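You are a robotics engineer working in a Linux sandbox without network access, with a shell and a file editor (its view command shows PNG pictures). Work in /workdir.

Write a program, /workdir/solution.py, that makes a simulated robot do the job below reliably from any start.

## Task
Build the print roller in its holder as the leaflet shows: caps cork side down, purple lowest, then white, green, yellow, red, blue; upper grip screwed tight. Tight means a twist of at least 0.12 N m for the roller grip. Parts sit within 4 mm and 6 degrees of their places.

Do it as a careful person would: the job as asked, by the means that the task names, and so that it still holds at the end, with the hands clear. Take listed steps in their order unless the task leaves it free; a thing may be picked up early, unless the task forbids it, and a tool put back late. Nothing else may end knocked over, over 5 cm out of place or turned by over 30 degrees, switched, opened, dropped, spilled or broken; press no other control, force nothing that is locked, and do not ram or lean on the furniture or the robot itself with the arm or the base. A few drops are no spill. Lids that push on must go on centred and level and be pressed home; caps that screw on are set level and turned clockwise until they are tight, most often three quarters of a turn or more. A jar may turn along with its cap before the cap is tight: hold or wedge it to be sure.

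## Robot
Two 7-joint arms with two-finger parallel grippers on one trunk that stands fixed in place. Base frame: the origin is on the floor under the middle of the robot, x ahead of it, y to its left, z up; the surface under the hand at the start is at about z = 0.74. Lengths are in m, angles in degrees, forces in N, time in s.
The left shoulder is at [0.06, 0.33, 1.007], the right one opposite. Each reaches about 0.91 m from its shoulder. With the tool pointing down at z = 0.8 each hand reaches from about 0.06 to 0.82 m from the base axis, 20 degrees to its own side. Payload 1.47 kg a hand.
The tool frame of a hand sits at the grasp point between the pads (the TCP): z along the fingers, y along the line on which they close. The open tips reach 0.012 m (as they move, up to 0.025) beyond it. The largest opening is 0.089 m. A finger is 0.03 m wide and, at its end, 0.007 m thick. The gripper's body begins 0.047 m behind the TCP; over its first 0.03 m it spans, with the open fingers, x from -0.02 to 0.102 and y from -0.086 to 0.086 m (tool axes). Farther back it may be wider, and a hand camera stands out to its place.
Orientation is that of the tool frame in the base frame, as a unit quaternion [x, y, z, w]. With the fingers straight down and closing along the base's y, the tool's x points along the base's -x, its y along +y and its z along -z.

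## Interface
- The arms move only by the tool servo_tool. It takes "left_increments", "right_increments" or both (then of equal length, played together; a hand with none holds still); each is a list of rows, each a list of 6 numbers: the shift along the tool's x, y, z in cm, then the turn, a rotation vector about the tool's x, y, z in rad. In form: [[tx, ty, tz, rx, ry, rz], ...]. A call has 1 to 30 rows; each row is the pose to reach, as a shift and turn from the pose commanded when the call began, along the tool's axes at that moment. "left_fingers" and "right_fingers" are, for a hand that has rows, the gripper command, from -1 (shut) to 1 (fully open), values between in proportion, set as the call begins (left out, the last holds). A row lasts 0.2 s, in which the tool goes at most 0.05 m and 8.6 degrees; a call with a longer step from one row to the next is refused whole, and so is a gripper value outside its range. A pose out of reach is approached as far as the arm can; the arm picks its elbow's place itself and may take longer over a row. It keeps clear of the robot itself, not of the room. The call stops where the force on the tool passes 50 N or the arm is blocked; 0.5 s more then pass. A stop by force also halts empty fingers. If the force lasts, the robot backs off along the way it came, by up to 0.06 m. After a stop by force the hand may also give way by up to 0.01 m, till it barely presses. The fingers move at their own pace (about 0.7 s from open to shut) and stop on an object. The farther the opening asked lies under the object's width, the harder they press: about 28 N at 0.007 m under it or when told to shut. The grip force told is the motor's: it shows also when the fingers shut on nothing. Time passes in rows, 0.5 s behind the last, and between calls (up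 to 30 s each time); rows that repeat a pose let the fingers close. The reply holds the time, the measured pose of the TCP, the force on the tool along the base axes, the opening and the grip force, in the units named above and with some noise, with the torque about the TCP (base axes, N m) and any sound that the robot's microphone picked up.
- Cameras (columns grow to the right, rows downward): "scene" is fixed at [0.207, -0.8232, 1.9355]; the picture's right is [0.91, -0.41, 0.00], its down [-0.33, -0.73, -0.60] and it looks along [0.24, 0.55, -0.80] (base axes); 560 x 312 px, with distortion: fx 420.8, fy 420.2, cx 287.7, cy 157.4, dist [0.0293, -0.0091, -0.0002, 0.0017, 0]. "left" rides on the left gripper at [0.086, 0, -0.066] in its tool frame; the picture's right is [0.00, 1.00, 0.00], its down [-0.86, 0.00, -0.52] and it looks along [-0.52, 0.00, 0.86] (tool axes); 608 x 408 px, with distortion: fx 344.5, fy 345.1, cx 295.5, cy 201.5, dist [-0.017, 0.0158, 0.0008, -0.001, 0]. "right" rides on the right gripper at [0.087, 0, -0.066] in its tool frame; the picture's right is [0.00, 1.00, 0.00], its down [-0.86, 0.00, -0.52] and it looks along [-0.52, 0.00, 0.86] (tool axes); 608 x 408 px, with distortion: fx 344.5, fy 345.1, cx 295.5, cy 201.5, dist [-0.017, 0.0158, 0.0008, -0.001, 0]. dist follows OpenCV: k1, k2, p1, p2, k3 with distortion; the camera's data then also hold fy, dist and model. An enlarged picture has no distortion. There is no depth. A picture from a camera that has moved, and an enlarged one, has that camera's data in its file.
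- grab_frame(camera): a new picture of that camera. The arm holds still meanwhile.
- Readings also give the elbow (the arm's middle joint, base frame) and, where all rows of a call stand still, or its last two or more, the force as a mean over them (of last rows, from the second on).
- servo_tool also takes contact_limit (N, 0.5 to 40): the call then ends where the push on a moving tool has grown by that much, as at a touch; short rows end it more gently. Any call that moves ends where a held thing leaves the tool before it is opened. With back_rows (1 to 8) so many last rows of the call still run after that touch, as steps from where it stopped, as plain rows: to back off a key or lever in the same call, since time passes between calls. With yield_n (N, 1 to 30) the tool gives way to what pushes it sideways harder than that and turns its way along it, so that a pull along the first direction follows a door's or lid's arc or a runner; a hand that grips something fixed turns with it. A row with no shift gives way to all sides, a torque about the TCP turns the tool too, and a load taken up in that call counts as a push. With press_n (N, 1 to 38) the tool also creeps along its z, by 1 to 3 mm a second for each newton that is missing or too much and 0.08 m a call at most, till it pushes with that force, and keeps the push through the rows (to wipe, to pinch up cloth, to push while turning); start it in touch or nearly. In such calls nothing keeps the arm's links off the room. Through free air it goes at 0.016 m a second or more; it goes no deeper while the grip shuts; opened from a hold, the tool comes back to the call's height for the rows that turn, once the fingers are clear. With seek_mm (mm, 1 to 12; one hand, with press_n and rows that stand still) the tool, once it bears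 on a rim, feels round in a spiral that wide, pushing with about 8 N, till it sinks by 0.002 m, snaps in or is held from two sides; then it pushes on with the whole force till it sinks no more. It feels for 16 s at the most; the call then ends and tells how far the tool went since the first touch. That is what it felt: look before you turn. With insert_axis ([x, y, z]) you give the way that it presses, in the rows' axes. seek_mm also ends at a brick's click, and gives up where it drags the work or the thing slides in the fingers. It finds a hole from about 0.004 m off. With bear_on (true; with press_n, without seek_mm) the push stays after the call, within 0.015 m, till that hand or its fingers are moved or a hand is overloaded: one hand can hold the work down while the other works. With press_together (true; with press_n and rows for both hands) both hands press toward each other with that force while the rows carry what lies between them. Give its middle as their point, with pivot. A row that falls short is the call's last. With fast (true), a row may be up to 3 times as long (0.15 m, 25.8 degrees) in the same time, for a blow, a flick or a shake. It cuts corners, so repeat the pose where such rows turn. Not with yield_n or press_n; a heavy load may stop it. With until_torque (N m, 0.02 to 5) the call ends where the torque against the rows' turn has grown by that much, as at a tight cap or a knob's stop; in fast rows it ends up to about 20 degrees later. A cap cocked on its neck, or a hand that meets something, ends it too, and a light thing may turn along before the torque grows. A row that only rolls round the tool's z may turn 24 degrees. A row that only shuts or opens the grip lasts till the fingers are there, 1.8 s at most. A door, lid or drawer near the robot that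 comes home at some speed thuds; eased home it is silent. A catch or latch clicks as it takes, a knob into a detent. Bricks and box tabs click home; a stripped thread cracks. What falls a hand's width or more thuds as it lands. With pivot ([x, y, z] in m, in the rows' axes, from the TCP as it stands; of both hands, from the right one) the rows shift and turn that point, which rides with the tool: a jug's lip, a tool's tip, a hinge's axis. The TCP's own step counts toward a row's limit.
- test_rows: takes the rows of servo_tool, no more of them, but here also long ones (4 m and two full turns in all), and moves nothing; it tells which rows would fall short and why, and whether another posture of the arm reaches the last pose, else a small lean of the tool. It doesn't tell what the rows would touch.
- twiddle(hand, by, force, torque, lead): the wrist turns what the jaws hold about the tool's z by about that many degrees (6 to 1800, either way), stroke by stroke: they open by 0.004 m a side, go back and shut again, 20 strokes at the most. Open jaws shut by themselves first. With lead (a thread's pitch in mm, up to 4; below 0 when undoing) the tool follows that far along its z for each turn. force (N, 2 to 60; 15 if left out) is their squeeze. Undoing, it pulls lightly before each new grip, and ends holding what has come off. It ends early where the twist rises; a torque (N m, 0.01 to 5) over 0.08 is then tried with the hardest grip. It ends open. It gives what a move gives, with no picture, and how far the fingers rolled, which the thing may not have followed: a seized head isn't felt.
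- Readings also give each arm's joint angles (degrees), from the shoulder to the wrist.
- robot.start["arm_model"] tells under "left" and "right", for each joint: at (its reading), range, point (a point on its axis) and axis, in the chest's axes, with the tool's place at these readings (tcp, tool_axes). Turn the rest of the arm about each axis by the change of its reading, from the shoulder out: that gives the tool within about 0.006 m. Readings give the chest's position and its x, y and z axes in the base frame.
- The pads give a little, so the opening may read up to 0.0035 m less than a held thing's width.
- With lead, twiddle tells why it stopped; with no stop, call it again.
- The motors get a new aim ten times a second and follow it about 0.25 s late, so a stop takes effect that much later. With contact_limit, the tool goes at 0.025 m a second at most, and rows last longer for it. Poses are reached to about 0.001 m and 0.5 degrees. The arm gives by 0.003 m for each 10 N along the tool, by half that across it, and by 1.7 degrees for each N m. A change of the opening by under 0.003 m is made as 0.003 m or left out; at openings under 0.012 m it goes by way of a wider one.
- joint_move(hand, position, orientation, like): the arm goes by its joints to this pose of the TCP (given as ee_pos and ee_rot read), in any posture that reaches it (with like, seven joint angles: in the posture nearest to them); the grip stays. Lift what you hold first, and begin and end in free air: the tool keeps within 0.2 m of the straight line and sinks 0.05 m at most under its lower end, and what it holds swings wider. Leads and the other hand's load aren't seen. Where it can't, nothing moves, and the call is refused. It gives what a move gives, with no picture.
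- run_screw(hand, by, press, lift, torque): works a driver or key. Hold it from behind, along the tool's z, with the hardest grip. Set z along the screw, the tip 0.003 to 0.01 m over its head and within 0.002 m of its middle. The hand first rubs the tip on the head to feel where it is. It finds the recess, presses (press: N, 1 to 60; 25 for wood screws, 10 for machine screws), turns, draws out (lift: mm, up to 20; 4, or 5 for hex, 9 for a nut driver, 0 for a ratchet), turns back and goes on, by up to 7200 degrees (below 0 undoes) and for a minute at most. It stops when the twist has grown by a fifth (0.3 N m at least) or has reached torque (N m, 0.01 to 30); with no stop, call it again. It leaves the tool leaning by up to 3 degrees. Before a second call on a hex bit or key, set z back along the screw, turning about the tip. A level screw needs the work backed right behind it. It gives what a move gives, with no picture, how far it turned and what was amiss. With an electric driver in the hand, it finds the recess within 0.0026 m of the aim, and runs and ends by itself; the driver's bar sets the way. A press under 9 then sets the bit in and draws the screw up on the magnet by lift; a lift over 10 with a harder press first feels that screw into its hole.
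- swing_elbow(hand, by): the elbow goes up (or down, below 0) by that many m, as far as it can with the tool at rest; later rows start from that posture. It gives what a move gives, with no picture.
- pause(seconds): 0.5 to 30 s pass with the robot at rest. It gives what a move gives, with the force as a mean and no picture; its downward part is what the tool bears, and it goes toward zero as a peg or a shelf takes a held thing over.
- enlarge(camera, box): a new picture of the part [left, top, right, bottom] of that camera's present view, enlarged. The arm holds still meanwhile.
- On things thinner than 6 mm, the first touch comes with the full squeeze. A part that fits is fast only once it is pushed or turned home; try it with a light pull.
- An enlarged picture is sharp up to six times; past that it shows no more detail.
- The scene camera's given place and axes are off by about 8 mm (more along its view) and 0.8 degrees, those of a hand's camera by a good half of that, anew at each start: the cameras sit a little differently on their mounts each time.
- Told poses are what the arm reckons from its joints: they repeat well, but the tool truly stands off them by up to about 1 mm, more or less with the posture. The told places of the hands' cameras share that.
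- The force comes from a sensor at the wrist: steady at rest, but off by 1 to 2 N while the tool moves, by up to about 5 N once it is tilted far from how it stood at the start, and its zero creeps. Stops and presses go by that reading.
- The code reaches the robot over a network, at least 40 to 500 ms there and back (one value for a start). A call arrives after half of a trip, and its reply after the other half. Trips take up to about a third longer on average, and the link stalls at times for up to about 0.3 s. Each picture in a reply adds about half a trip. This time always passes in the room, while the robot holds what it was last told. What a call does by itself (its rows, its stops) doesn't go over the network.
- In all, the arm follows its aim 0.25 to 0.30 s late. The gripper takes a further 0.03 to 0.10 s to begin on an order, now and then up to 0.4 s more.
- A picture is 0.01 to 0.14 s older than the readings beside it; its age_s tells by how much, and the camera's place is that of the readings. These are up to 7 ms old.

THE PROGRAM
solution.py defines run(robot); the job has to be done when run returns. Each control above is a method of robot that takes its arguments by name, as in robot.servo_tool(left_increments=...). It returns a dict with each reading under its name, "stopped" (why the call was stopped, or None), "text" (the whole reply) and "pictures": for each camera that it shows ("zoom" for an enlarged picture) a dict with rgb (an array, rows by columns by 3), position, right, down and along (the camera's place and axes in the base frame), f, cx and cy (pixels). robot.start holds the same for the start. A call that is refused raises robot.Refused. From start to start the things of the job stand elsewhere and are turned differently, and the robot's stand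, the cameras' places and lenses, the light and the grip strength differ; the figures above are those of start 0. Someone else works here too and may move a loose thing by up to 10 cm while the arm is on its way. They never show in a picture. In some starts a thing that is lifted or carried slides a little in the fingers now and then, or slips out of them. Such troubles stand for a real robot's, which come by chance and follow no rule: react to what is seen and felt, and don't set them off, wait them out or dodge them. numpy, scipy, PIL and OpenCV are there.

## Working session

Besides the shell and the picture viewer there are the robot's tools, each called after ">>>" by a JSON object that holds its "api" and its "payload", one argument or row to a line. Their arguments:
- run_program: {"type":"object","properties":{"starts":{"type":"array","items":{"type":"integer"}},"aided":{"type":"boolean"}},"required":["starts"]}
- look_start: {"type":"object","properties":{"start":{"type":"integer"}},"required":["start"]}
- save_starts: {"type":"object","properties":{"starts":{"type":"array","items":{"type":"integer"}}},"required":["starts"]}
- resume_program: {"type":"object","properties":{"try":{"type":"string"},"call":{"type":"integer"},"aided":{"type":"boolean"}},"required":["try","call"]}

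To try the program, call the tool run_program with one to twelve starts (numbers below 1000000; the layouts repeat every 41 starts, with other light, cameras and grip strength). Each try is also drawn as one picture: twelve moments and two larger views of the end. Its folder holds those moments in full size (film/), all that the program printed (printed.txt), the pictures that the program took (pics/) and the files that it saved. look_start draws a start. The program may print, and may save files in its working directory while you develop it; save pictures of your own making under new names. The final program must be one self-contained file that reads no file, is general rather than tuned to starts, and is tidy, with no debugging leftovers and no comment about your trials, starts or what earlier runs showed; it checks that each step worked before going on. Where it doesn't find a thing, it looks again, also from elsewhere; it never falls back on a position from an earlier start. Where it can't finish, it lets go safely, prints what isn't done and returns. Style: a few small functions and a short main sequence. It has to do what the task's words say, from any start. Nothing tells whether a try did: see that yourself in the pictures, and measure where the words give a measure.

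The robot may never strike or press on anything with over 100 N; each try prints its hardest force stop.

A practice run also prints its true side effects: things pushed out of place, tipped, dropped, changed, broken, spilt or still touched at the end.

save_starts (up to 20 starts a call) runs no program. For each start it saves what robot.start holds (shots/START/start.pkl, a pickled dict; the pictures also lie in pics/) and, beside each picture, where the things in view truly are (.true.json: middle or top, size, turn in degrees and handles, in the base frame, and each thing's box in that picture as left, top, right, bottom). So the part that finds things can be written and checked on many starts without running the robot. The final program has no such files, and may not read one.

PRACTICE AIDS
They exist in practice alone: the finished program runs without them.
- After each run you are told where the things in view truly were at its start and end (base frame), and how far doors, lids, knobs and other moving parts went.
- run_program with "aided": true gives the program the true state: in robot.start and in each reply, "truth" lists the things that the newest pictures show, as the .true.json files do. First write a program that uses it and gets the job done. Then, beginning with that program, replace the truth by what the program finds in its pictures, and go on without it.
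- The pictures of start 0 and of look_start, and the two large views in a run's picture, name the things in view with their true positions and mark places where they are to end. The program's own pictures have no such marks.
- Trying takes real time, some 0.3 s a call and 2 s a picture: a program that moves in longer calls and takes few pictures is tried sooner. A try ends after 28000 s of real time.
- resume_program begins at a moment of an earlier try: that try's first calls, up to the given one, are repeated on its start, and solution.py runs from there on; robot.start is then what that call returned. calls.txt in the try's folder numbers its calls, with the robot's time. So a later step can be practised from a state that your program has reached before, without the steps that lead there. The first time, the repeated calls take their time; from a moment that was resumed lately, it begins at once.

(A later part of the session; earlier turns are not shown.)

>>> {"api": "run_program", "payload": {
  "starts": [7,8,9,10,11,12,13,14,15,16,17,18]
}}

```text
start 7: the program ran to its end; ended at 97 s after 78 calls; force stops 0; side effects: none; picture: runs/024_start7/film.png
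truly, at the start (base frame, m): roller axle middle [0.632, 0.083, 0.763], turned 161.0 degrees; roller core middle [0.71, -0.091, 0.804], turned -116.0 degrees; violet print cap middle [0.612, -0.415, 0.746], turned 113.0 degrees; cork ring middle [0.677, -0.03, 0.744], turned 105.0 degrees; white print cap middle [0.448, 0.355, 0.746], turned -155.0 degrees; cork ring middle [0.447, 0.136, 0.744], turned 163.0 degrees; green print cap middle [0.528, -0.297, 0.746], turned -127.0 degrees; cork ring middle [0.529, -0.163, 0.744], turned 92.0 degrees; yellow print cap middle [0.868, 0.259, 0.746], turned -143.0 degrees; cork ring middle [0.711, 0.297, 0.744], turned 14.0 degrees; red print cap middle [0.71, 0.192, 0.746], turned 85.0 degrees; cork ring middle [0.489, 0.076, 0.744], turned 166.0 degrees; blue print cap middle [0.623, -0.212, 0.746], turned -165.0 degrees; end disc middle [0.494, 0.262, 0.744], turned 175.0 degrees; roller grip middle [0.632, -0.296, 0.751], turned 108.0 degrees; axle rest middle [0.613, 0.089, 0.749], turned -109.0 degrees
truly, at the end (base frame, m): roller axle middle [0.632, 0.083, 0.763], turned 161.0 degrees; roller core middle [0.71, -0.091, 0.804], turned -116.0 degrees; violet print cap middle [0.612, -0.415, 0.746], turned 113.0 degrees; cork ring middle [0.677, -0.03, 0.744], turned 105.0 degrees; white print cap middle [0.448, 0.355, 0.746], turned -155.0 degrees; cork ring middle [0.447, 0.136, 0.744], turned 163.0 degrees; green print cap middle [0.528, -0.297, 0.746], turned -127.0 degrees; cork ring middle [0.529, -0.163, 0.744], turned 92.0 degrees; yellow print cap middle [0.868, 0.259, 0.746], turned -143.0 degrees; cork ring middle [0.711, 0.297, 0.744], turned 14.0 degrees; red print cap middle [0.71, 0.192, 0.746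], turned 85.0 degrees; cork ring middle [0.489, 0.076, 0.744], turned 166.0 degrees; blue print cap middle [0.623, -0.212, 0.746], turned -165.0 degrees; end disc middle [0.494, 0.262, 0.744], turned 175.0 degrees; roller grip middle [0.632, -0.296, 0.751], turned 108.0 degrees
[6] Setback: the left arm has no free way.
[12] Setback: the left arm has no free way.
[18] Setback: the left arm has no free way.
[24] Setback: the left arm has no free way.
[30] Setback: the left arm has no free way.
[36] Setback: the left arm has no free way.
[42] Setback: the left arm has no free way.
[48] Setback: the left arm has no free way.
[54] Setback: the left arm has no free way.
[60] Setback: the left arm has no free way.
[66] Setback: the left arm has no free way.
[72] Setback: the left arm has no free way.
[78] Not done: putting the axle on, putting the core on, putting the purple cap on, putting the cork ring on, putting the white cap on, putting the cork ring on, putting the green cap on, putting the cork ring on, putting the yellow cap on, putting the cork ring on, putting the red cap on, putting the cork ring on, putting the blue cap on, putting the end disc on, putting the upper grip on, tightening the upper grip.

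start 8: the program ran to its end; ended at 97 s after 78 calls; force stops 0; side effects: none; picture: runs/024_start8/film.png
truly, at the start (base frame, m): roller axle middle [0.635, 0.305, 0.763], turned 179.0 degrees; roller core middle [0.673, -0.105, 0.804], turned -66.0 degrees; violet print cap middle [0.697, 0.154, 0.746], turned -1.0 degrees; cork ring middle [0.699, 0.027, 0.744], turned 89.0 degrees; white print cap middle [0.488, 0.328, 0.746], turned 151.0 degrees; cork ring middle [0.48, 0.25, 0.744], turned 25.0 degrees; green print cap middle [0.529, -0.175, 0.746], turned 157.0 degrees; cork ring middle [0.533, -0.032, 0.744], turned -117.0 degrees; yellow print cap middle [0.856, 0.517, 0.746], turned 54.0 degrees; cork ring middle [0.725, 0.218, 0.744], turned -132.0 degrees; red print cap middle [0.63, 0.432, 0.746], turned -91.0 degrees; cork ring middle [0.73, -0.156, 0.744], turned 175.0 degrees; blue print cap middle [0.61, 0.042, 0.746], turned -123.0 degrees; end disc middle [0.691, 0.5, 0.744], turned 67.0 degrees; roller grip middle [0.674, -0.266, 0.751], turned 51.0 degrees; axle rest middle [0.616, 0.305, 0.749], turned -91.0 degrees
truly, at the end (base frame, m): roller axle middle [0.635, 0.305, 0.763], turned 179.0 degrees; roller core middle [0.673, -0.105, 0.804], turned -66.0 degrees; violet print cap middle [0.697, 0.154, 0.746], turned -1.0 degrees; cork ring middle [0.699, 0.027, 0.744], turned 89.0 degrees; white print cap middle [0.488, 0.328, 0.746], turned 151.0 degrees; cork ring middle [0.48, 0.25, 0.744], turned 25.0 degrees; green print cap middle [0.529, -0.175, 0.746], turned 157.0 degrees; cork ring middle [0.533, -0.032, 0.744], turned -117.0 degrees; yellow print cap middle [0.856, 0.517, 0.746], turned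 54.0 degrees; cork ring middle [0.725, 0.218, 0.744], turned -132.0 degrees; red print cap middle [0.63, 0.432, 0.746], turned -91.0 degrees; cork ring middle [0.73, -0.156, 0.744], turned 175.0 degrees; blue print cap middle [0.61, 0.042, 0.746], turned -123.0 degrees; end disc middle [0.691, 0.5, 0.744], turned 67.0 degrees; roller grip middle [0.674, -0.266, 0.751], turned 51.0 degrees; white bottle cap middle [0.559, -0.369, 0.746], turned 77.0 degrees
[6] Setback: the left arm has no free way.
[12] Setback: the left arm has no free way.
[18] Setback: the left arm has no free way.
[24] Setback: the left arm has no free way.
[30] Setback: the left arm has no free way.
[36] Setback: the left arm has no free way.
[42] Setback: the left arm has no free way.
[48] Setback: the left arm has no free way.
[54] Setback: the left arm has no free way.
[60] Setback: the left arm has no free way.
[66] Setback: the left arm has no free way.
[72] Setback: the left arm has no free way.
[78] Not done: putting the axle on, putting the core on, putting the purple cap on, putting the cork ring on, putting the white cap on, putting the cork ring on, putting the green cap on, putting the cork ring on, putting the yellow cap on, putting the cork ring on, putting the red cap on, putting the cork ring on, putting the blue cap on, putting the end disc on, putting the upper grip on, tightening the upper grip.

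start 9: the program ran to its end; ended at 94 s after 78 calls; force stops 0; side effects: none; picture: runs/024_start9/film.png
truly, at the start (base frame, m): roller axle middle [0.597, 0.149, 0.763], turned -169.0 degrees; roller core middle [0.448, -0.096, 0.804], turned 4.0 degrees; violet print cap middle [0.576, -0.326, 0.746], turned 122.0 degrees; cork ring middle [0.518, 0.061, 0.744], turned 130.0 degrees; white print cap middle [0.405, 0.024, 0.746], turned -41.0 degrees; cork ring middle [0.556, 0.28, 0.744], turned -55.0 degrees; green print cap middle [0.615, -0.419, 0.746], turned -138.0 degrees; cork ring middle [0.728, -0.298, 0.744], turned -108.0 degrees; yellow print cap middle [0.423, 0.234, 0.746], turned 172.0 degrees; cork ring middle [0.696, 0.334, 0.744], turned 70.0 degrees; red print cap middle [0.699, -0.088, 0.746], turned -23.0 degrees; cork ring middle [0.747, -0.436, 0.744], turned -122.0 degrees; blue print cap middle [0.691, 0.039, 0.746], turned 67.0 degrees; end disc middle [0.786, 0.245, 0.744], turned -77.0 degrees; roller grip middle [0.69, -0.206, 0.751], turned 37.0 degrees; violet bottle cap middle [0.531, -0.634, 0.746], turned -21.0 degrees
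truly, at the end (base frame, m): roller axle middle [0.597, 0.149, 0.763], turned -169.0 degrees; roller core middle [0.448, -0.096, 0.804], turned 4.0 degrees; violet print cap middle [0.576, -0.326, 0.746], turned 122.0 degrees; cork ring middle [0.518, 0.061, 0.744], turned 130.0 degrees; white print cap middle [0.405, 0.024, 0.746], turned -41.0 degrees; cork ring middle [0.556, 0.28, 0.744], turned -55.0 degrees; green print cap middle [0.615, -0.419, 0.746], turned -138.0 degrees; cork ring middle [0.728, -0.298, 0.744], turned -108.0 degrees; yellow print cap middle [0.423, 0.234, 0.746], turned 172.0 degrees; cork ring middle [0.696, 0.334, 0.744], turned 70.0 degrees; red print cap middle [0.699, -0.088, 0.746], turned -23.0 degrees; cork ring middle [0.747, -0.436, 0.744], turned -122.0 degrees; blue print cap middle [0.691, 0.039, 0.746], turned 67.0 degrees; end disc middle [0.786, 0.245, 0.744], turned -77.0 degrees; roller grip middle [0.69, -0.206, 0.751], turned 37.0 degrees; axle rest middle [0.578, 0.145, 0.749], turned -79.0 degrees
[6] Setback: the left arm has no free way.
[12] Setback: the left arm has no free way.
[18] Setback: the left arm has no free way.
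[24] Setback: the left arm has no free way.
[30] Setback: the left arm has no free way.
[36] Setback: the left arm has no free way.
[42] Setback: the left arm has no free way.
[48] Setback: the left arm has no free way.
[54] Setback: the left arm has no free way.
[60] Setback: the left arm has no free way.
[66] Setback: the left arm has no free way.
[72] Setback: the left arm has no free way.
[78] Not done: putting the axle on, putting the core on, putting the purple cap on, putting the cork ring on, putting the white cap on, putting the cork ring on, putting the green cap on, putting the cork ring on, putting the yellow cap on, putting the cork ring on, putting the red cap on, putting the cork ring on, putting the blue cap on, putting the end disc on, putting the upper grip on, tightening the upper grip.

start 10: the program ran to its end; ended at 91 s after 78 calls; force stops 0; side effects: none; picture: runs/024_start10/film.png
truly, at the start (base frame, m): roller axle middle [0.624, 0.205, 0.763], turned -180.0 degrees; roller core middle [0.442, 0.119, 0.804], turned 113.0 degrees; violet print cap middle [0.634, -0.156, 0.746], turned -17.0 degrees; cork ring middle [0.607, -0.26, 0.744], turned 126.0 degrees; white print cap middle [0.532, 0.405, 0.746], turned 25.0 degrees; cork ring middle [0.684, 0.095, 0.744], turned -164.0 degrees; green print cap middle [0.526, -0.068, 0.746], turned 146.0 degrees; cork ring middle [0.631, -0.058, 0.744], turned 87.0 degrees; yellow print cap middle [0.364, 0.234, 0.746], turned -87.0 degrees; cork ring middle [0.858, 0.338, 0.744], turned -104.0 degrees; red print cap middle [0.63, 0.401, 0.746], turned 44.0 degrees; cork ring middle [0.726, -0.171, 0.744], turned 49.0 degrees; blue print cap middle [0.672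, 0.03, 0.746], turned -44.0 degrees; end disc middle [0.585, 0.305, 0.744], turned 23.0 degrees; roller grip middle [0.748, 0.015, 0.751], turned 1.0 degrees; axle rest middle [0.604, 0.205, 0.749], turned -90.0 degrees
truly, at the end (base frame, m): roller axle middle [0.624, 0.205, 0.763], turned -180.0 degrees; roller core middle [0.442, 0.119, 0.804], turned 113.0 degrees; violet print cap middle [0.634, -0.156, 0.746], turned -17.0 degrees; cork ring middle [0.607, -0.26, 0.744], turned 126.0 degrees; white print cap middle [0.532, 0.405, 0.746], turned 25.0 degrees; cork ring middle [0.684, 0.095, 0.744], turned -164.0 degrees; green print cap middle [0.526, -0.068, 0.746], turned 146.0 degrees; cork ring middle [0.631, -0.058, 0.744], turned 87.0 degrees; yellow print cap middle [0.364, 0.234, 0.746], turned -87.0 degrees; cork ring middle [0.858, 0.338, 0.744], turned -104.0 degrees; red print cap middle [0.63, 0.401, 0.746], turned 44.0 degrees; cork ring middle [0.726, -0.171, 0.744], turned 49.0 degrees; blue print cap middle [0.672, 0.03, 0.746], turned -44.0 degrees; end disc middle [0.585, 0.305, 0.744], turned 23.0 degrees; roller grip middle [0.748, 0.015, 0.751], turned 1.0 degrees; white bottle cap middle [0.559, -0.469, 0.746], turned 77.0 degrees
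[6] Setback: the left arm has no free way.
[12] Setback: the left arm has no free way.
[18] Setback: the left arm has no free way.
[24] Setback: the left arm has no free way.
[30] Setback: the left arm has no free way.
[36] Setback: the left arm has no free way.
[42] Setback: the left arm has no free way.
[48] Setback: the left arm has no free way.
[54] Setback: the left arm has no free way.
[60] Setback: the left arm has no free way.
[66] Setback: the left arm has no free way.
[72] Setback: the left arm has no free way.
[78] Not done: putting the axle on, putting the core on, putting the purple cap on, putting the cork ring on, putting the white cap on, putting the cork ring on, putting the green cap on, putting the cork ring on, putting the yellow cap on, putting the cork ring on, putting the red cap on, putting the cork ring on, putting the blue cap on, putting the end disc on, putting the upper grip on, tightening the upper grip.

start 11: the program ran to its end; ended at 95 s after 78 calls; force stops 0; side effects: none; picture: runs/024_start11/film.png
truly, at the start (base frame, m): roller axle middle [0.516, 0.205, 0.763], turned -144.0 degrees; roller core middle [0.713, -0.046, 0.804], turned 112.0 degrees; violet print cap middle [0.67, -0.18, 0.746], turned 40.0 degrees; cork ring middle [0.519, -0.218, 0.744], turned -163.0 degrees; white print cap middle [0.786, 0.467, 0.746], turned 2.0 degrees; cork ring middle [0.724, 0.153, 0.744], turned 14.0 degrees; green print cap middle [0.462, 0.02, 0.746], turned -139.0 degrees; cork ring middle [0.543, -0.341, 0.744], turned 145.0 degrees; yellow print cap middle [0.386, 0.327, 0.746], turned 59.0 degrees; cork ring middle [0.677, 0.02, 0.744], turned 106.0 degrees; red print cap middle [0.833,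 0.36, 0.746], turned 89.0 degrees; cork ring middle [0.521, -0.109, 0.744], turned -168.0 degrees; blue print cap middle [0.657, -0.385, 0.746], turned 84.0 degrees; end disc middle [0.499, 0.422, 0.744], turned 7.0 degrees; roller grip middle [0.747, 0.068, 0.751], turned -7.0 degrees; white bottle cap middle [0.623, -0.47, 0.746], turned -132.0 degrees
truly, at the end (base frame, m): roller axle middle [0.516, 0.205, 0.763], turned -144.0 degrees; roller core middle [0.713, -0.046, 0.804], turned 112.0 degrees; violet print cap middle [0.67, -0.18, 0.746], turned 40.0 degrees; cork ring middle [0.519, -0.218, 0.744], turned -163.0 degrees; white print cap middle [0.786, 0.467, 0.746], turned 2.0 degrees; cork ring middle [0.724, 0.153, 0.744], turned 14.0 degrees; green print cap middle [0.462, 0.02, 0.746], turned -139.0 degrees; cork ring middle [0.543, -0.341, 0.744], turned 145.0 degrees; yellow print cap middle [0.386, 0.327, 0.746], turned 59.0 degrees; cork ring middle [0.677, 0.02, 0.744], turned 106.0 degrees; red print cap middle [0.833, 0.36, 0.746], turned 89.0 degrees; cork ring middle [0.521, -0.109, 0.744], turned -168.0 degrees; blue print cap middle [0.657, -0.385, 0.746], turned 84.0 degrees; end disc middle [0.499, 0.422, 0.744], turned 7.0 degrees; roller grip middle [0.747, 0.068, 0.751], turned -7.0 degrees; axle rest middle [0.5, 0.193, 0.749], turned -54.0 degrees
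[6] Setback: the left arm has no free way.
[12] Setback: the left arm has no free way.
[18] Setback: the left arm has no free way.
[24] Setback: the left arm has no free way.
[30] Setback: the left arm has no free way.
[36] Setback: the left arm has no free way.
[42] Setback: the left arm has no free way.
[48] Setback: the left arm has no free way.
[54] Setback: the left arm has no free way.
[60] Setback: the left arm has no free way.
[66] Setback: the left arm has no free way.
[72] Setback: the left arm has no free way.
[78] Not done: putting the axle on, putting the core on, putting the purple cap on, putting the cork ring on, putting the white cap on, putting the cork ring on, putting the green cap on, putting the cork ring on, putting the yellow cap on, putting the cork ring on, putting the red cap on, putting the cork ring on, putting the blue cap on, putting the end disc on, putting the upper grip on, tightening the upper grip.

start 12: the program ran to its end; ended at 128 s after 78 calls; force stops 0; side effects: none; picture: runs/024_start12/film.png
truly, at the start (base frame, m): roller axle middle [0.62, 0.226, 0.763], turned -177.0 degrees; roller core middle [0.725, -0.004, 0.804], turned 74.0 degrees; violet print cap middle [0.567, -0.091, 0.746], turned -12.0 degrees; cork ring middle [0.526, -0.21, 0.744], turned -36.0 degrees; white print cap middle [0.504, 0.295, 0.746], turned 78.0 degrees; cork ring middle [0.411, 0.053, 0.744], turned 63.0 degrees; green print cap middle [0.655, -0.087, 0.746], turned 78.0 degrees; cork ring middle [0.629, -0.337, 0.744], turned -26.0 degrees; yellow print cap middle [0.429, 0.255, 0.746], turned 1.0 degrees; cork ring middle [0.738, 0.387, 0.744], turned -114.0 degrees; red print cap middle [0.483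, 0.019, 0.746], turned -24.0 degrees; cork ring middle [0.741, -0.357, 0.744], turned 114.0 degrees; blue print cap middle [0.679, 0.076, 0.746], turned -67.0 degrees; end disc middle [0.726, 0.142, 0.744], turned 81.0 degrees; roller grip middle [0.543, -0.368, 0.751], turned -101.0 degrees; axle rest middle [0.601, 0.225, 0.749], turned -87.0 degrees
truly, at the end (base frame, m): roller axle middle [0.62, 0.226, 0.763], turned -177.0 degrees; roller core middle [0.725, -0.004, 0.804], turned 74.0 degrees; violet print cap middle [0.567, -0.091, 0.746], turned -12.0 degrees; cork ring middle [0.526, -0.21, 0.744], turned -36.0 degrees; white print cap middle [0.504, 0.295, 0.746], turned 78.0 degrees; cork ring middle [0.411, 0.053, 0.744], turned 63.0 degrees; green print cap middle [0.655, -0.087, 0.746], turned 78.0 degrees; cork ring middle [0.629, -0.337, 0.744], turned -26.0 degrees; yellow print cap middle [0.429, 0.255, 0.746], turned 1.0 degrees; cork ring middle [0.738, 0.387, 0.744], turned -114.0 degrees; red print cap middle [0.483, 0.019, 0.746], turned -24.0 degrees; cork ring middle [0.741, -0.357, 0.744], turned 114.0 degrees; blue print cap middle [0.679, 0.076, 0.746], turned -67.0 degrees; end disc middle [0.726, 0.142, 0.744], turned 81.0 degrees; roller grip middle [0.543, -0.368, 0.751], turned -101.0 degrees; white bottle cap middle [0.559, -0.469, 0.746], turned 77.0 degrees
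[6] Setback: the left arm has no free way.
[12] Setback: the left arm has no free way.
[18] Setback: the left arm has no free way.
[24] Setback: the left arm has no free way.
[30] Setback: the left arm has no free way.
[36] Setback: the left arm has no free way.
[42] Setback: the left arm has no free way.
[48] Setback: the left arm has no free way.
[54] Setback: the left arm has no free way.
[60] Setback: the left arm has no free way.
[66] Setback: the left arm has no free way.
[72] Setback: the left arm has no free way.
[78] Not done: putting the axle on, putting the core on, putting the purple cap on, putting the cork ring on, putting the white cap on, putting the cork ring on, putting the green cap on, putting the cork ring on, putting the yellow cap on, putting the cork ring on, putting the red cap on, putting the cork ring on, putting the blue cap on, putting the end disc on, putting the upper grip on, tightening the upper grip.

start 13: the program ran to its end; ended at 96 s after 78 calls; force stops 0; side effects: none; picture: runs/024_start13/film.png
truly, at the start (base frame, m): roller axle middle [0.62, 0.099, 0.763], turned 175.0 degrees; roller core middle [0.72, -0.099, 0.804], turned -175.0 degrees; violet print cap middle [0.595, -0.329, 0.746], turned 153.0 degrees; cork ring middle [0.494, -0.032, 0.744], turned 14.0 degrees; white print cap middle [0.652, 0.282, 0.746], turned 134.0 degrees; cork ring middle [0.492, 0.196, 0.744], turned 92.0 degrees; green print cap middle [0.506, -0.139, 0.746], turned 107.0 degrees; cork ring middle [0.536, -0.258, 0.744], turned 71.0 degrees; yellow print cap middle [0.376, 0.168, 0.746], turned -134.0 degrees; cork ring middle [0.626, 0.032, 0.744], turned 34.0 degrees; red print cap middle [0.699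, -0.013, 0.746], turned 71.0 degrees; cork ring middle [0.59, -0.167, 0.744], turned -47.0 degrees; blue print cap middle [0.68, -0.162, 0.746], turned 117.0 degrees; end disc middle [0.711, 0.205, 0.744], turned 11.0 degrees; roller grip middle [0.501, -0.398, 0.751], turned 172.0 degrees; axle rest middle [0.601, 0.101, 0.749], turned -95.0 degrees
truly, at the end (base frame, m): roller axle middle [0.62, 0.099, 0.763], turned 175.0 degrees; roller core middle [0.72, -0.099, 0.804], turned -175.0 degrees; violet print cap middle [0.595, -0.329, 0.746], turned 153.0 degrees; cork ring middle [0.494, -0.032, 0.744], turned 14.0 degrees; white print cap middle [0.652, 0.282, 0.746], turned 134.0 degrees; cork ring middle [0.492, 0.196, 0.744], turned 92.0 degrees; green print cap middle [0.506, -0.139, 0.746], turned 107.0 degrees; cork ring middle [0.536, -0.258, 0.744], turned 71.0 degrees; yellow print cap middle [0.376, 0.168, 0.746], turned -134.0 degrees; cork ring middle [0.626, 0.032, 0.744], turned 34.0 degrees; red print cap middle [0.699, -0.013, 0.746], turned 71.0 degrees; cork ring middle [0.59, -0.167, 0.744], turned -47.0 degrees; blue print cap middle [0.68, -0.162, 0.746], turned 117.0 degrees; end disc middle [0.711, 0.205, 0.744], turned 11.0 degrees; roller grip middle [0.501, -0.398, 0.751], turned 172.0 degrees
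[6] Setback: the left arm has no free way.
[12] Setback: the left arm has no free way.
[18] Setback: the left arm has no free way.
[24] Setback: the left arm has no free way.
[30] Setback: the left arm has no free way.
[36] Setback: the left arm has no free way.
[42] Setback: the left arm has no free way.
[48] Setback: the left arm has no free way.
[54] Setback: the left arm has no free way.
[60] Setback: the left arm has no free way.
[66] Setback: the left arm has no free way.
[72] Setback: the left arm has no free way.
[78] Not done: putting the axle on, putting the core on, putting the purple cap on, putting the cork ring on, putting the white cap on, putting the cork ring on, putting the green cap on, putting the cork ring on, putting the yellow cap on, putting the cork ring on, putting the red cap on, putting the cork ring on, putting the blue cap on, putting the end disc on, putting the upper grip on, tightening the upper grip.

start 14: the program ran to its end; ended at 108 s after 78 calls; force stops 0; side effects: none; picture: runs/024_start14/film.png
truly, at the start (base frame, m): roller axle middle [0.622, 0.042, 0.763], turned -175.0 degrees; roller core middle [0.556, -0.388, 0.804], turned -69.0 degrees; violet print cap middle [0.722, -0.141, 0.746], turned -148.0 degrees; cork ring middle [0.729, -0.224, 0.744], turned -80.0 degrees; white print cap middle [0.457, 0.076, 0.746], turned -55.0 degrees; cork ring middle [0.72, 0.292, 0.744], turned 53.0 degrees; green print cap middle [0.654, -0.25, 0.746], turned -105.0 degrees; cork ring middle [0.625, -0.355, 0.744], turned 89.0 degrees; yellow print cap middle [0.621, 0.137, 0.746], turned -161.0 degrees; cork ring middle [0.472, -0.076, 0.744], turned -168.0 degrees; red print cap middle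 [0.771, 0.228, 0.746], turned 75.0 degrees; cork ring middle [0.537, -0.521, 0.744], turned -74.0 degrees; blue print cap middle [0.688, -0.059, 0.746], turned 36.0 degrees; end disc middle [0.556, 0.297, 0.744], turned -170.0 degrees; roller grip middle [0.69, -0.509, 0.751], turned -175.0 degrees; axle rest middle [0.602, 0.041, 0.749], turned -85.0 degrees
truly, at the end (base frame, m): roller axle middle [0.622, 0.042, 0.763], turned -175.0 degrees; roller core middle [0.556, -0.388, 0.804], turned -69.0 degrees; violet print cap middle [0.722, -0.141, 0.746], turned -148.0 degrees; cork ring middle [0.729, -0.224, 0.744], turned -80.0 degrees; white print cap middle [0.457, 0.076, 0.746], turned -55.0 degrees; cork ring middle [0.72, 0.292, 0.744], turned 53.0 degrees; green print cap middle [0.654, -0.25, 0.746], turned -105.0 degrees; cork ring middle [0.625, -0.355, 0.744], turned 89.0 degrees; yellow print cap middle [0.621, 0.137, 0.746], turned -161.0 degrees; cork ring middle [0.472, -0.076, 0.744], turned -168.0 degrees; red print cap middle [0.771, 0.228, 0.746], turned 75.0 degrees; cork ring middle [0.537, -0.521, 0.744], turned -74.0 degrees; blue print cap middle [0.688, -0.059, 0.746], turned 36.0 degrees; end disc middle [0.556, 0.297, 0.744], turned -170.0 degrees; roller grip middle [0.69, -0.509, 0.751], turned -175.0 degrees
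[6] Setback: the left arm has no free way.
[12] Setback: the left arm has no free way.
[18] Setback: the left arm has no free way.
[24] Setback: the left arm has no free way.
[30] Setback: the left arm has no free way.
[36] Setback: the left arm has no free way.
[42] Setback: the left arm has no free way.
[48] Setback: the left arm has no free way.
[54] Setback: the left arm has no free way.
[60] Setback: the left arm has no free way.
[66] Setback: the left arm has no free way.
[72] Setback: the left arm has no free way.
[78] Not done: putting the axle on, putting the core on, putting the purple cap on, putting the cork ring on, putting the white cap on, putting the cork ring on, putting the green cap on, putting the cork ring on, putting the yellow cap on, putting the cork ring on, putting the red cap on, putting the cork ring on, putting the blue cap on, putting the end disc on, putting the upper grip on, tightening the upper grip.

start 15: the program ran to its end; ended at 103 s after 78 calls; force stops 0; side effects: none; picture: runs/024_start15/film.png
truly, at the start (base frame, m): roller axle middle [0.616, 0.217, 0.763], turned -180.0 degrees; roller core middle [0.626, -0.192, 0.804], turned 117.0 degrees; violet print cap middle [0.728, -0.232, 0.746], turned -152.0 degrees; cork ring middle [0.651, -0.072, 0.744], turned 5.0 degrees; white print cap middle [0.52, 0.323, 0.746], turned -148.0 degrees; cork ring middle [0.433, -0.011, 0.744], turned -147.0 degrees; green print cap middle [0.737, -0.303, 0.746], turned -167.0 degrees; cork ring middle [0.497, -0.112, 0.744], turned -45.0 degrees; yellow print cap middle [0.796, 0.482, 0.746], turned 113.0 degrees; cork ring middle [0.674, 0.148, 0.744], turned 73.0 degrees; red print cap middle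 [0.817, 0.352, 0.746], turned 161.0 degrees; cork ring middle [0.498, 0.143, 0.744], turned -140.0 degrees; blue print cap middle [0.512, -0.039, 0.746], turned 129.0 degrees; end disc middle [0.643, 0.315, 0.744], turned -3.0 degrees; roller grip middle [0.733, -0.123, 0.751], turned -22.0 degrees; axle rest middle [0.597, 0.217, 0.749], turned -90.0 degrees
truly, at the end (base frame, m): roller axle middle [0.616, 0.217, 0.763], turned -180.0 degrees; roller core middle [0.626, -0.192, 0.804], turned 117.0 degrees; violet print cap middle [0.728, -0.232, 0.746], turned -152.0 degrees; cork ring middle [0.651, -0.072, 0.744], turned 5.0 degrees; white print cap middle [0.52, 0.323, 0.746], turned -148.0 degrees; cork ring middle [0.433, -0.011, 0.744], turned -147.0 degrees; green print cap middle [0.737, -0.303, 0.746], turned -167.0 degrees; cork ring middle [0.497, -0.112, 0.744], turned -45.0 degrees; yellow print cap middle [0.796, 0.482, 0.746], turned 113.0 degrees; cork ring middle [0.674, 0.148, 0.744], turned 73.0 degrees; red print cap middle [0.817, 0.352, 0.746], turned 161.0 degrees; cork ring middle [0.498, 0.143, 0.744], turned -140.0 degrees; blue print cap middle [0.512, -0.039, 0.746], turned 129.0 degrees; end disc middle [0.643, 0.315, 0.744], turned -3.0 degrees; roller grip middle [0.733, -0.123, 0.751], turned -22.0 degrees; white bottle cap middle [0.559, -0.469, 0.746], turned 77.0 degrees
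[6] Setback: the left arm has no free way.
[12] Setback: the left arm has no free way.
[18] Setback: the left arm has no free way.
[24] Setback: the left arm has no free way.
[30] Setback: the left arm has no free way.
[36] Setback: the left arm has no free way.
[42] Setback: the left arm has no free way.
[48] Setback: the left arm has no free way.
[54] Setback: the left arm has no free way.
[60] Setback: the left arm has no free way.
[66] Setback: the left arm has no free way.
[72] Setback: the left arm has no free way.
[78] Not done: putting the axle on, putting the core on, putting the purple cap on, putting the cork ring on, putting the white cap on, putting the cork ring on, putting the green cap on, putting the cork ring on, putting the yellow cap on, putting the cork ring on, putting the red cap on, putting the cork ring on, putting the blue cap on, putting the end disc on, putting the upper grip on, tightening the upper grip.

start 16: the program ran to its end; ended at 123 s after 78 calls; force stops 0; side effects: none; picture: runs/024_start16/film.png
truly, at the start (base frame, m): roller axle middle [0.644, 0.208, 0.763], turned -167.0 degrees; roller core middle [0.461, 0.083, 0.804], turned 37.0 degrees; violet print cap middle [0.542, -0.304, 0.746], turned -48.0 degrees; cork ring middle [0.538, -0.085, 0.744], turned 50.0 degrees; white print cap middle [0.774, 0.319, 0.746], turned -161.0 degrees; cork ring middle [0.552, 0.295, 0.744], turned 81.0 degrees; green print cap middle [0.663, 0.059, 0.746], turned -46.0 degrees; cork ring middle [0.718, -0.175, 0.744], turned -63.0 degrees; yellow print cap middle [0.464, 0.212, 0.746], turned 162.0 degrees; cork ring middle [0.643, -0.052, 0.744], turned -153.0 degrees; red print cap middle [0.602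, 0.467, 0.746], turned 151.0 degrees; cork ring middle [0.56, -0.228, 0.744], turned -141.0 degrees; blue print cap middle [0.696, -0.262, 0.746], turned 66.0 degrees; end disc middle [0.693, 0.315, 0.744], turned 130.0 degrees; roller grip middle [0.736, 0.094, 0.751], turned 71.0 degrees; axle rest middle [0.625, 0.204, 0.749], turned -77.0 degrees
truly, at the end (base frame, m): roller axle middle [0.644, 0.208, 0.763], turned -167.0 degrees; roller core middle [0.461, 0.083, 0.804], turned 37.0 degrees; violet print cap middle [0.542, -0.304, 0.746], turned -48.0 degrees; cork ring middle [0.538, -0.085, 0.744], turned 50.0 degrees; white print cap middle [0.774, 0.319, 0.746], turned -161.0 degrees; cork ring middle [0.552, 0.295, 0.744], turned 81.0 degrees; green print cap middle [0.663, 0.059, 0.746], turned -46.0 degrees; cork ring middle [0.718, -0.175, 0.744], turned -63.0 degrees; yellow print cap middle [0.464, 0.212, 0.746], turned 162.0 degrees; cork ring middle [0.643, -0.052, 0.744], turned -153.0 degrees; red print cap middle [0.602, 0.467, 0.746], turned 151.0 degrees; cork ring middle [0.56, -0.228, 0.744], turned -141.0 degrees; blue print cap middle [0.696, -0.262, 0.746], turned 66.0 degrees; end disc middle [0.693, 0.315, 0.744], turned 130.0 degrees; roller grip middle [0.736, 0.094, 0.751], turned 71.0 degrees; white bottle cap middle [0.559, -0.469, 0.746], turned 77.0 degrees
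[6] Setback: the left arm has no free way.
[12] Setback: the left arm has no free way.
[18] Setback: the left arm has no free way.
[24] Setback: the left arm has no free way.
[30] Setback: the left arm has no free way.
[36] Setback: the left arm has no free way.
[42] Setback: the left arm has no free way.
[48] Setback: the left arm has no free way.
[54] Setback: the left arm has no free way.
[60] Setback: the left arm has no free way.
[66] Setback: the left arm has no free way.
[72] Setback: the left arm has no free way.
[78] Not done: putting the axle on, putting the core on, putting the purple cap on, putting the cork ring on, putting the white cap on, putting the cork ring on, putting the green cap on, putting the cork ring on, putting the yellow cap on, putting the cork ring on, putting the red cap on, putting the cork ring on, putting the blue cap on, putting the end disc on, putting the upper grip on, tightening the upper grip.

start 17: the program ran to its end; ended at 99 s after 78 calls; force stops 0; side effects: none; picture: runs/024_start17/film.png
truly, at the start (base frame, m): roller axle middle [0.577, 0.214, 0.763], turned 153.0 degrees; roller core middle [0.721, -0.008, 0.804], turned 97.0 degrees; violet print cap middle [0.565, -0.145, 0.746], turned -43.0 degrees; cork ring middle [0.479, -0.024, 0.744], turned -99.0 degrees; white print cap middle [0.428, 0.367, 0.746], turned 118.0 degrees; cork ring middle [0.715, 0.455, 0.744], turned -15.0 degrees; green print cap middle [0.732, 0.081, 0.746], turned 36.0 degrees; cork ring middle [0.653, -0.115, 0.744], turned -133.0 degrees; yellow print cap middle [0.657, 0.09, 0.746], turned -60.0 degrees; cork ring middle [0.756, 0.229, 0.744], turned -43.0 degrees; red print cap middle [0.881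, 0.369, 0.746], turned 11.0 degrees; cork ring middle [0.593, -0.291, 0.744], turned -9.0 degrees; blue print cap middle [0.679, -0.208, 0.746], turned -85.0 degrees; end disc middle [0.512, 0.036, 0.744], turned 2.0 degrees; roller grip middle [0.612, -0.372, 0.751], turned -74.0 degrees; axle rest middle [0.559, 0.223, 0.749], turned -117.0 degrees
truly, at the end (base frame, m): roller axle middle [0.577, 0.214, 0.763], turned 153.0 degrees; roller core middle [0.721, -0.008, 0.804], turned 97.0 degrees; violet print cap middle [0.565, -0.145, 0.746], turned -43.0 degrees; cork ring middle [0.479, -0.024, 0.744], turned -99.0 degrees; white print cap middle [0.428, 0.367, 0.746], turned 118.0 degrees; cork ring middle [0.715, 0.455, 0.744], turned -15.0 degrees; green print cap middle [0.732, 0.081, 0.746], turned 36.0 degrees; cork ring middle [0.653, -0.115, 0.744], turned -133.0 degrees; yellow print cap middle [0.657, 0.09, 0.746], turned -60.0 degrees; cork ring middle [0.756, 0.229, 0.744], turned -43.0 degrees; red print cap middle [0.881, 0.369, 0.746], turned 11.0 degrees; cork ring middle [0.593, -0.291, 0.744], turned -9.0 degrees; blue print cap middle [0.679, -0.208, 0.746], turned -85.0 degrees; end disc middle [0.512, 0.036, 0.744], turned 2.0 degrees; roller grip middle [0.612, -0.372, 0.751], turned -74.0 degrees; axle rest middle [0.559, 0.223, 0.749], turned -117.0 degrees
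[6] Setback: the left arm has no free way.
[12] Setback: the left arm has no free way.
[18] Setback: the left arm has no free way.
[24] Setback: the left arm has no free way.
[30] Setback: the left arm has no free way.
[36] Setback: the left arm has no free way.
[42] Setback: the left arm has no free way.
[48] Setback: the left arm has no free way.
[54] Setback: the left arm has no free way.
[60] Setback: the left arm has no free way.
[66] Setback: the left arm has no free way.
[72] Setback: the left arm has no free way.
[78] Not done: putting the axle on, putting the core on, putting the purple cap on, putting the cork ring on, putting the white cap on, putting the cork ring on, putting the green cap on, putting the cork ring on, putting the yellow cap on, putting the cork ring on, putting the red cap on, putting the cork ring on, putting the blue cap on, putting the end disc on, putting the upper grip on, tightening the upper grip.

start 18: the program ran to its end; ended at 106 s after 78 calls; force stops 0; side effects: none; picture: runs/024_start18/film.png
truly, at the start (base frame, m): roller axle middle [0.618, 0.196, 0.763], turned -168.0 degrees; roller core middle [0.728, -0.222, 0.804], turned 67.0 degrees; violet print cap middle [0.552, -0.054, 0.746], turned 127.0 degrees; cork ring middle [0.502, 0.037, 0.744], turned -142.0 degrees; white print cap middle [0.712, -0.006, 0.746], turned -165.0 degrees; cork ring middle [0.473, 0.229, 0.744], turned 142.0 degrees; green print cap middle [0.542, -0.27, 0.746], turned -93.0 degrees; cork ring middle [0.597, -0.379, 0.744], turned 98.0 degrees; yellow print cap middle [0.688, 0.3, 0.746], turned -166.0 degrees; cork ring middle [0.69, 0.388, 0.744], turned 131.0 degrees; red print cap middle [0.655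, 0.104, 0.746], turned -38.0 degrees; cork ring middle [0.444, 0.115, 0.744], turned 146.0 degrees; blue print cap middle [0.672, -0.286, 0.746], turned -178.0 degrees; end disc middle [0.769, 0.473, 0.744], turned -4.0 degrees; roller grip middle [0.608, -0.14, 0.751], turned -85.0 degrees; axle rest middle [0.599, 0.192, 0.749], turned -78.0 degrees
truly, at the end (base frame, m): roller axle middle [0.618, 0.196, 0.763], turned -168.0 degrees; roller core middle [0.728, -0.222, 0.804], turned 67.0 degrees; violet print cap middle [0.552, -0.054, 0.746], turned 127.0 degrees; cork ring middle [0.502, 0.037, 0.744], turned -142.0 degrees; white print cap middle [0.712, -0.006, 0.746], turned -165.0 degrees; cork ring middle [0.473, 0.229, 0.744], turned 142.0 degrees; green print cap middle [0.542, -0.27, 0.746], turned -93.0 degrees; cork ring middle [0.597, -0.379, 0.744], turned 98.0 degrees; yellow print cap middle [0.688, 0.3, 0.746], turned -166.0 degrees; cork ring middle [0.69, 0.388, 0.744], turned 131.0 degrees; red print cap middle [0.655, 0.104, 0.746], turned -38.0 degrees; cork ring middle [0.444, 0.115, 0.744], turned 146.0 degrees; blue print cap middle [0.672, -0.286, 0.746], turned -178.0 degrees; end disc middle [0.769, 0.473, 0.744], turned -4.0 degrees; roller grip middle [0.608, -0.14, 0.751], turned -85.0 degrees; white bottle cap middle [0.559, -0.469, 0.746], turned 77.0 degrees
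[6] Setback: the left arm has no free way.
[12] Setback: the left arm has no free way.
[18] Setback: the left arm has no free way.
[24] Setback: the left arm has no free way.
[30] Setback: the left arm has no free way.
[36] Setback: the left arm has no free way.
[42] Setback: the left arm has no free way.
[48] Setback: the left arm has no free way.
[54] Setback: the left arm has no free way.
[60] Setback: the left arm has no free way.
[66] Setback: the left arm has no free way.
[72] Setback: the left arm has no free way.
[78] Not done: putting the axle on, putting the core on, putting the purple cap on, putting the cork ring on, putting the white cap on, putting the cork ring on, putting the green cap on, putting the cork ring on, putting the yellow cap on, putting the cork ring on, putting the red cap on, putting the cork ring on, putting the blue cap on, putting the end disc on, putting the upper grip on, tightening the upper grip.
```

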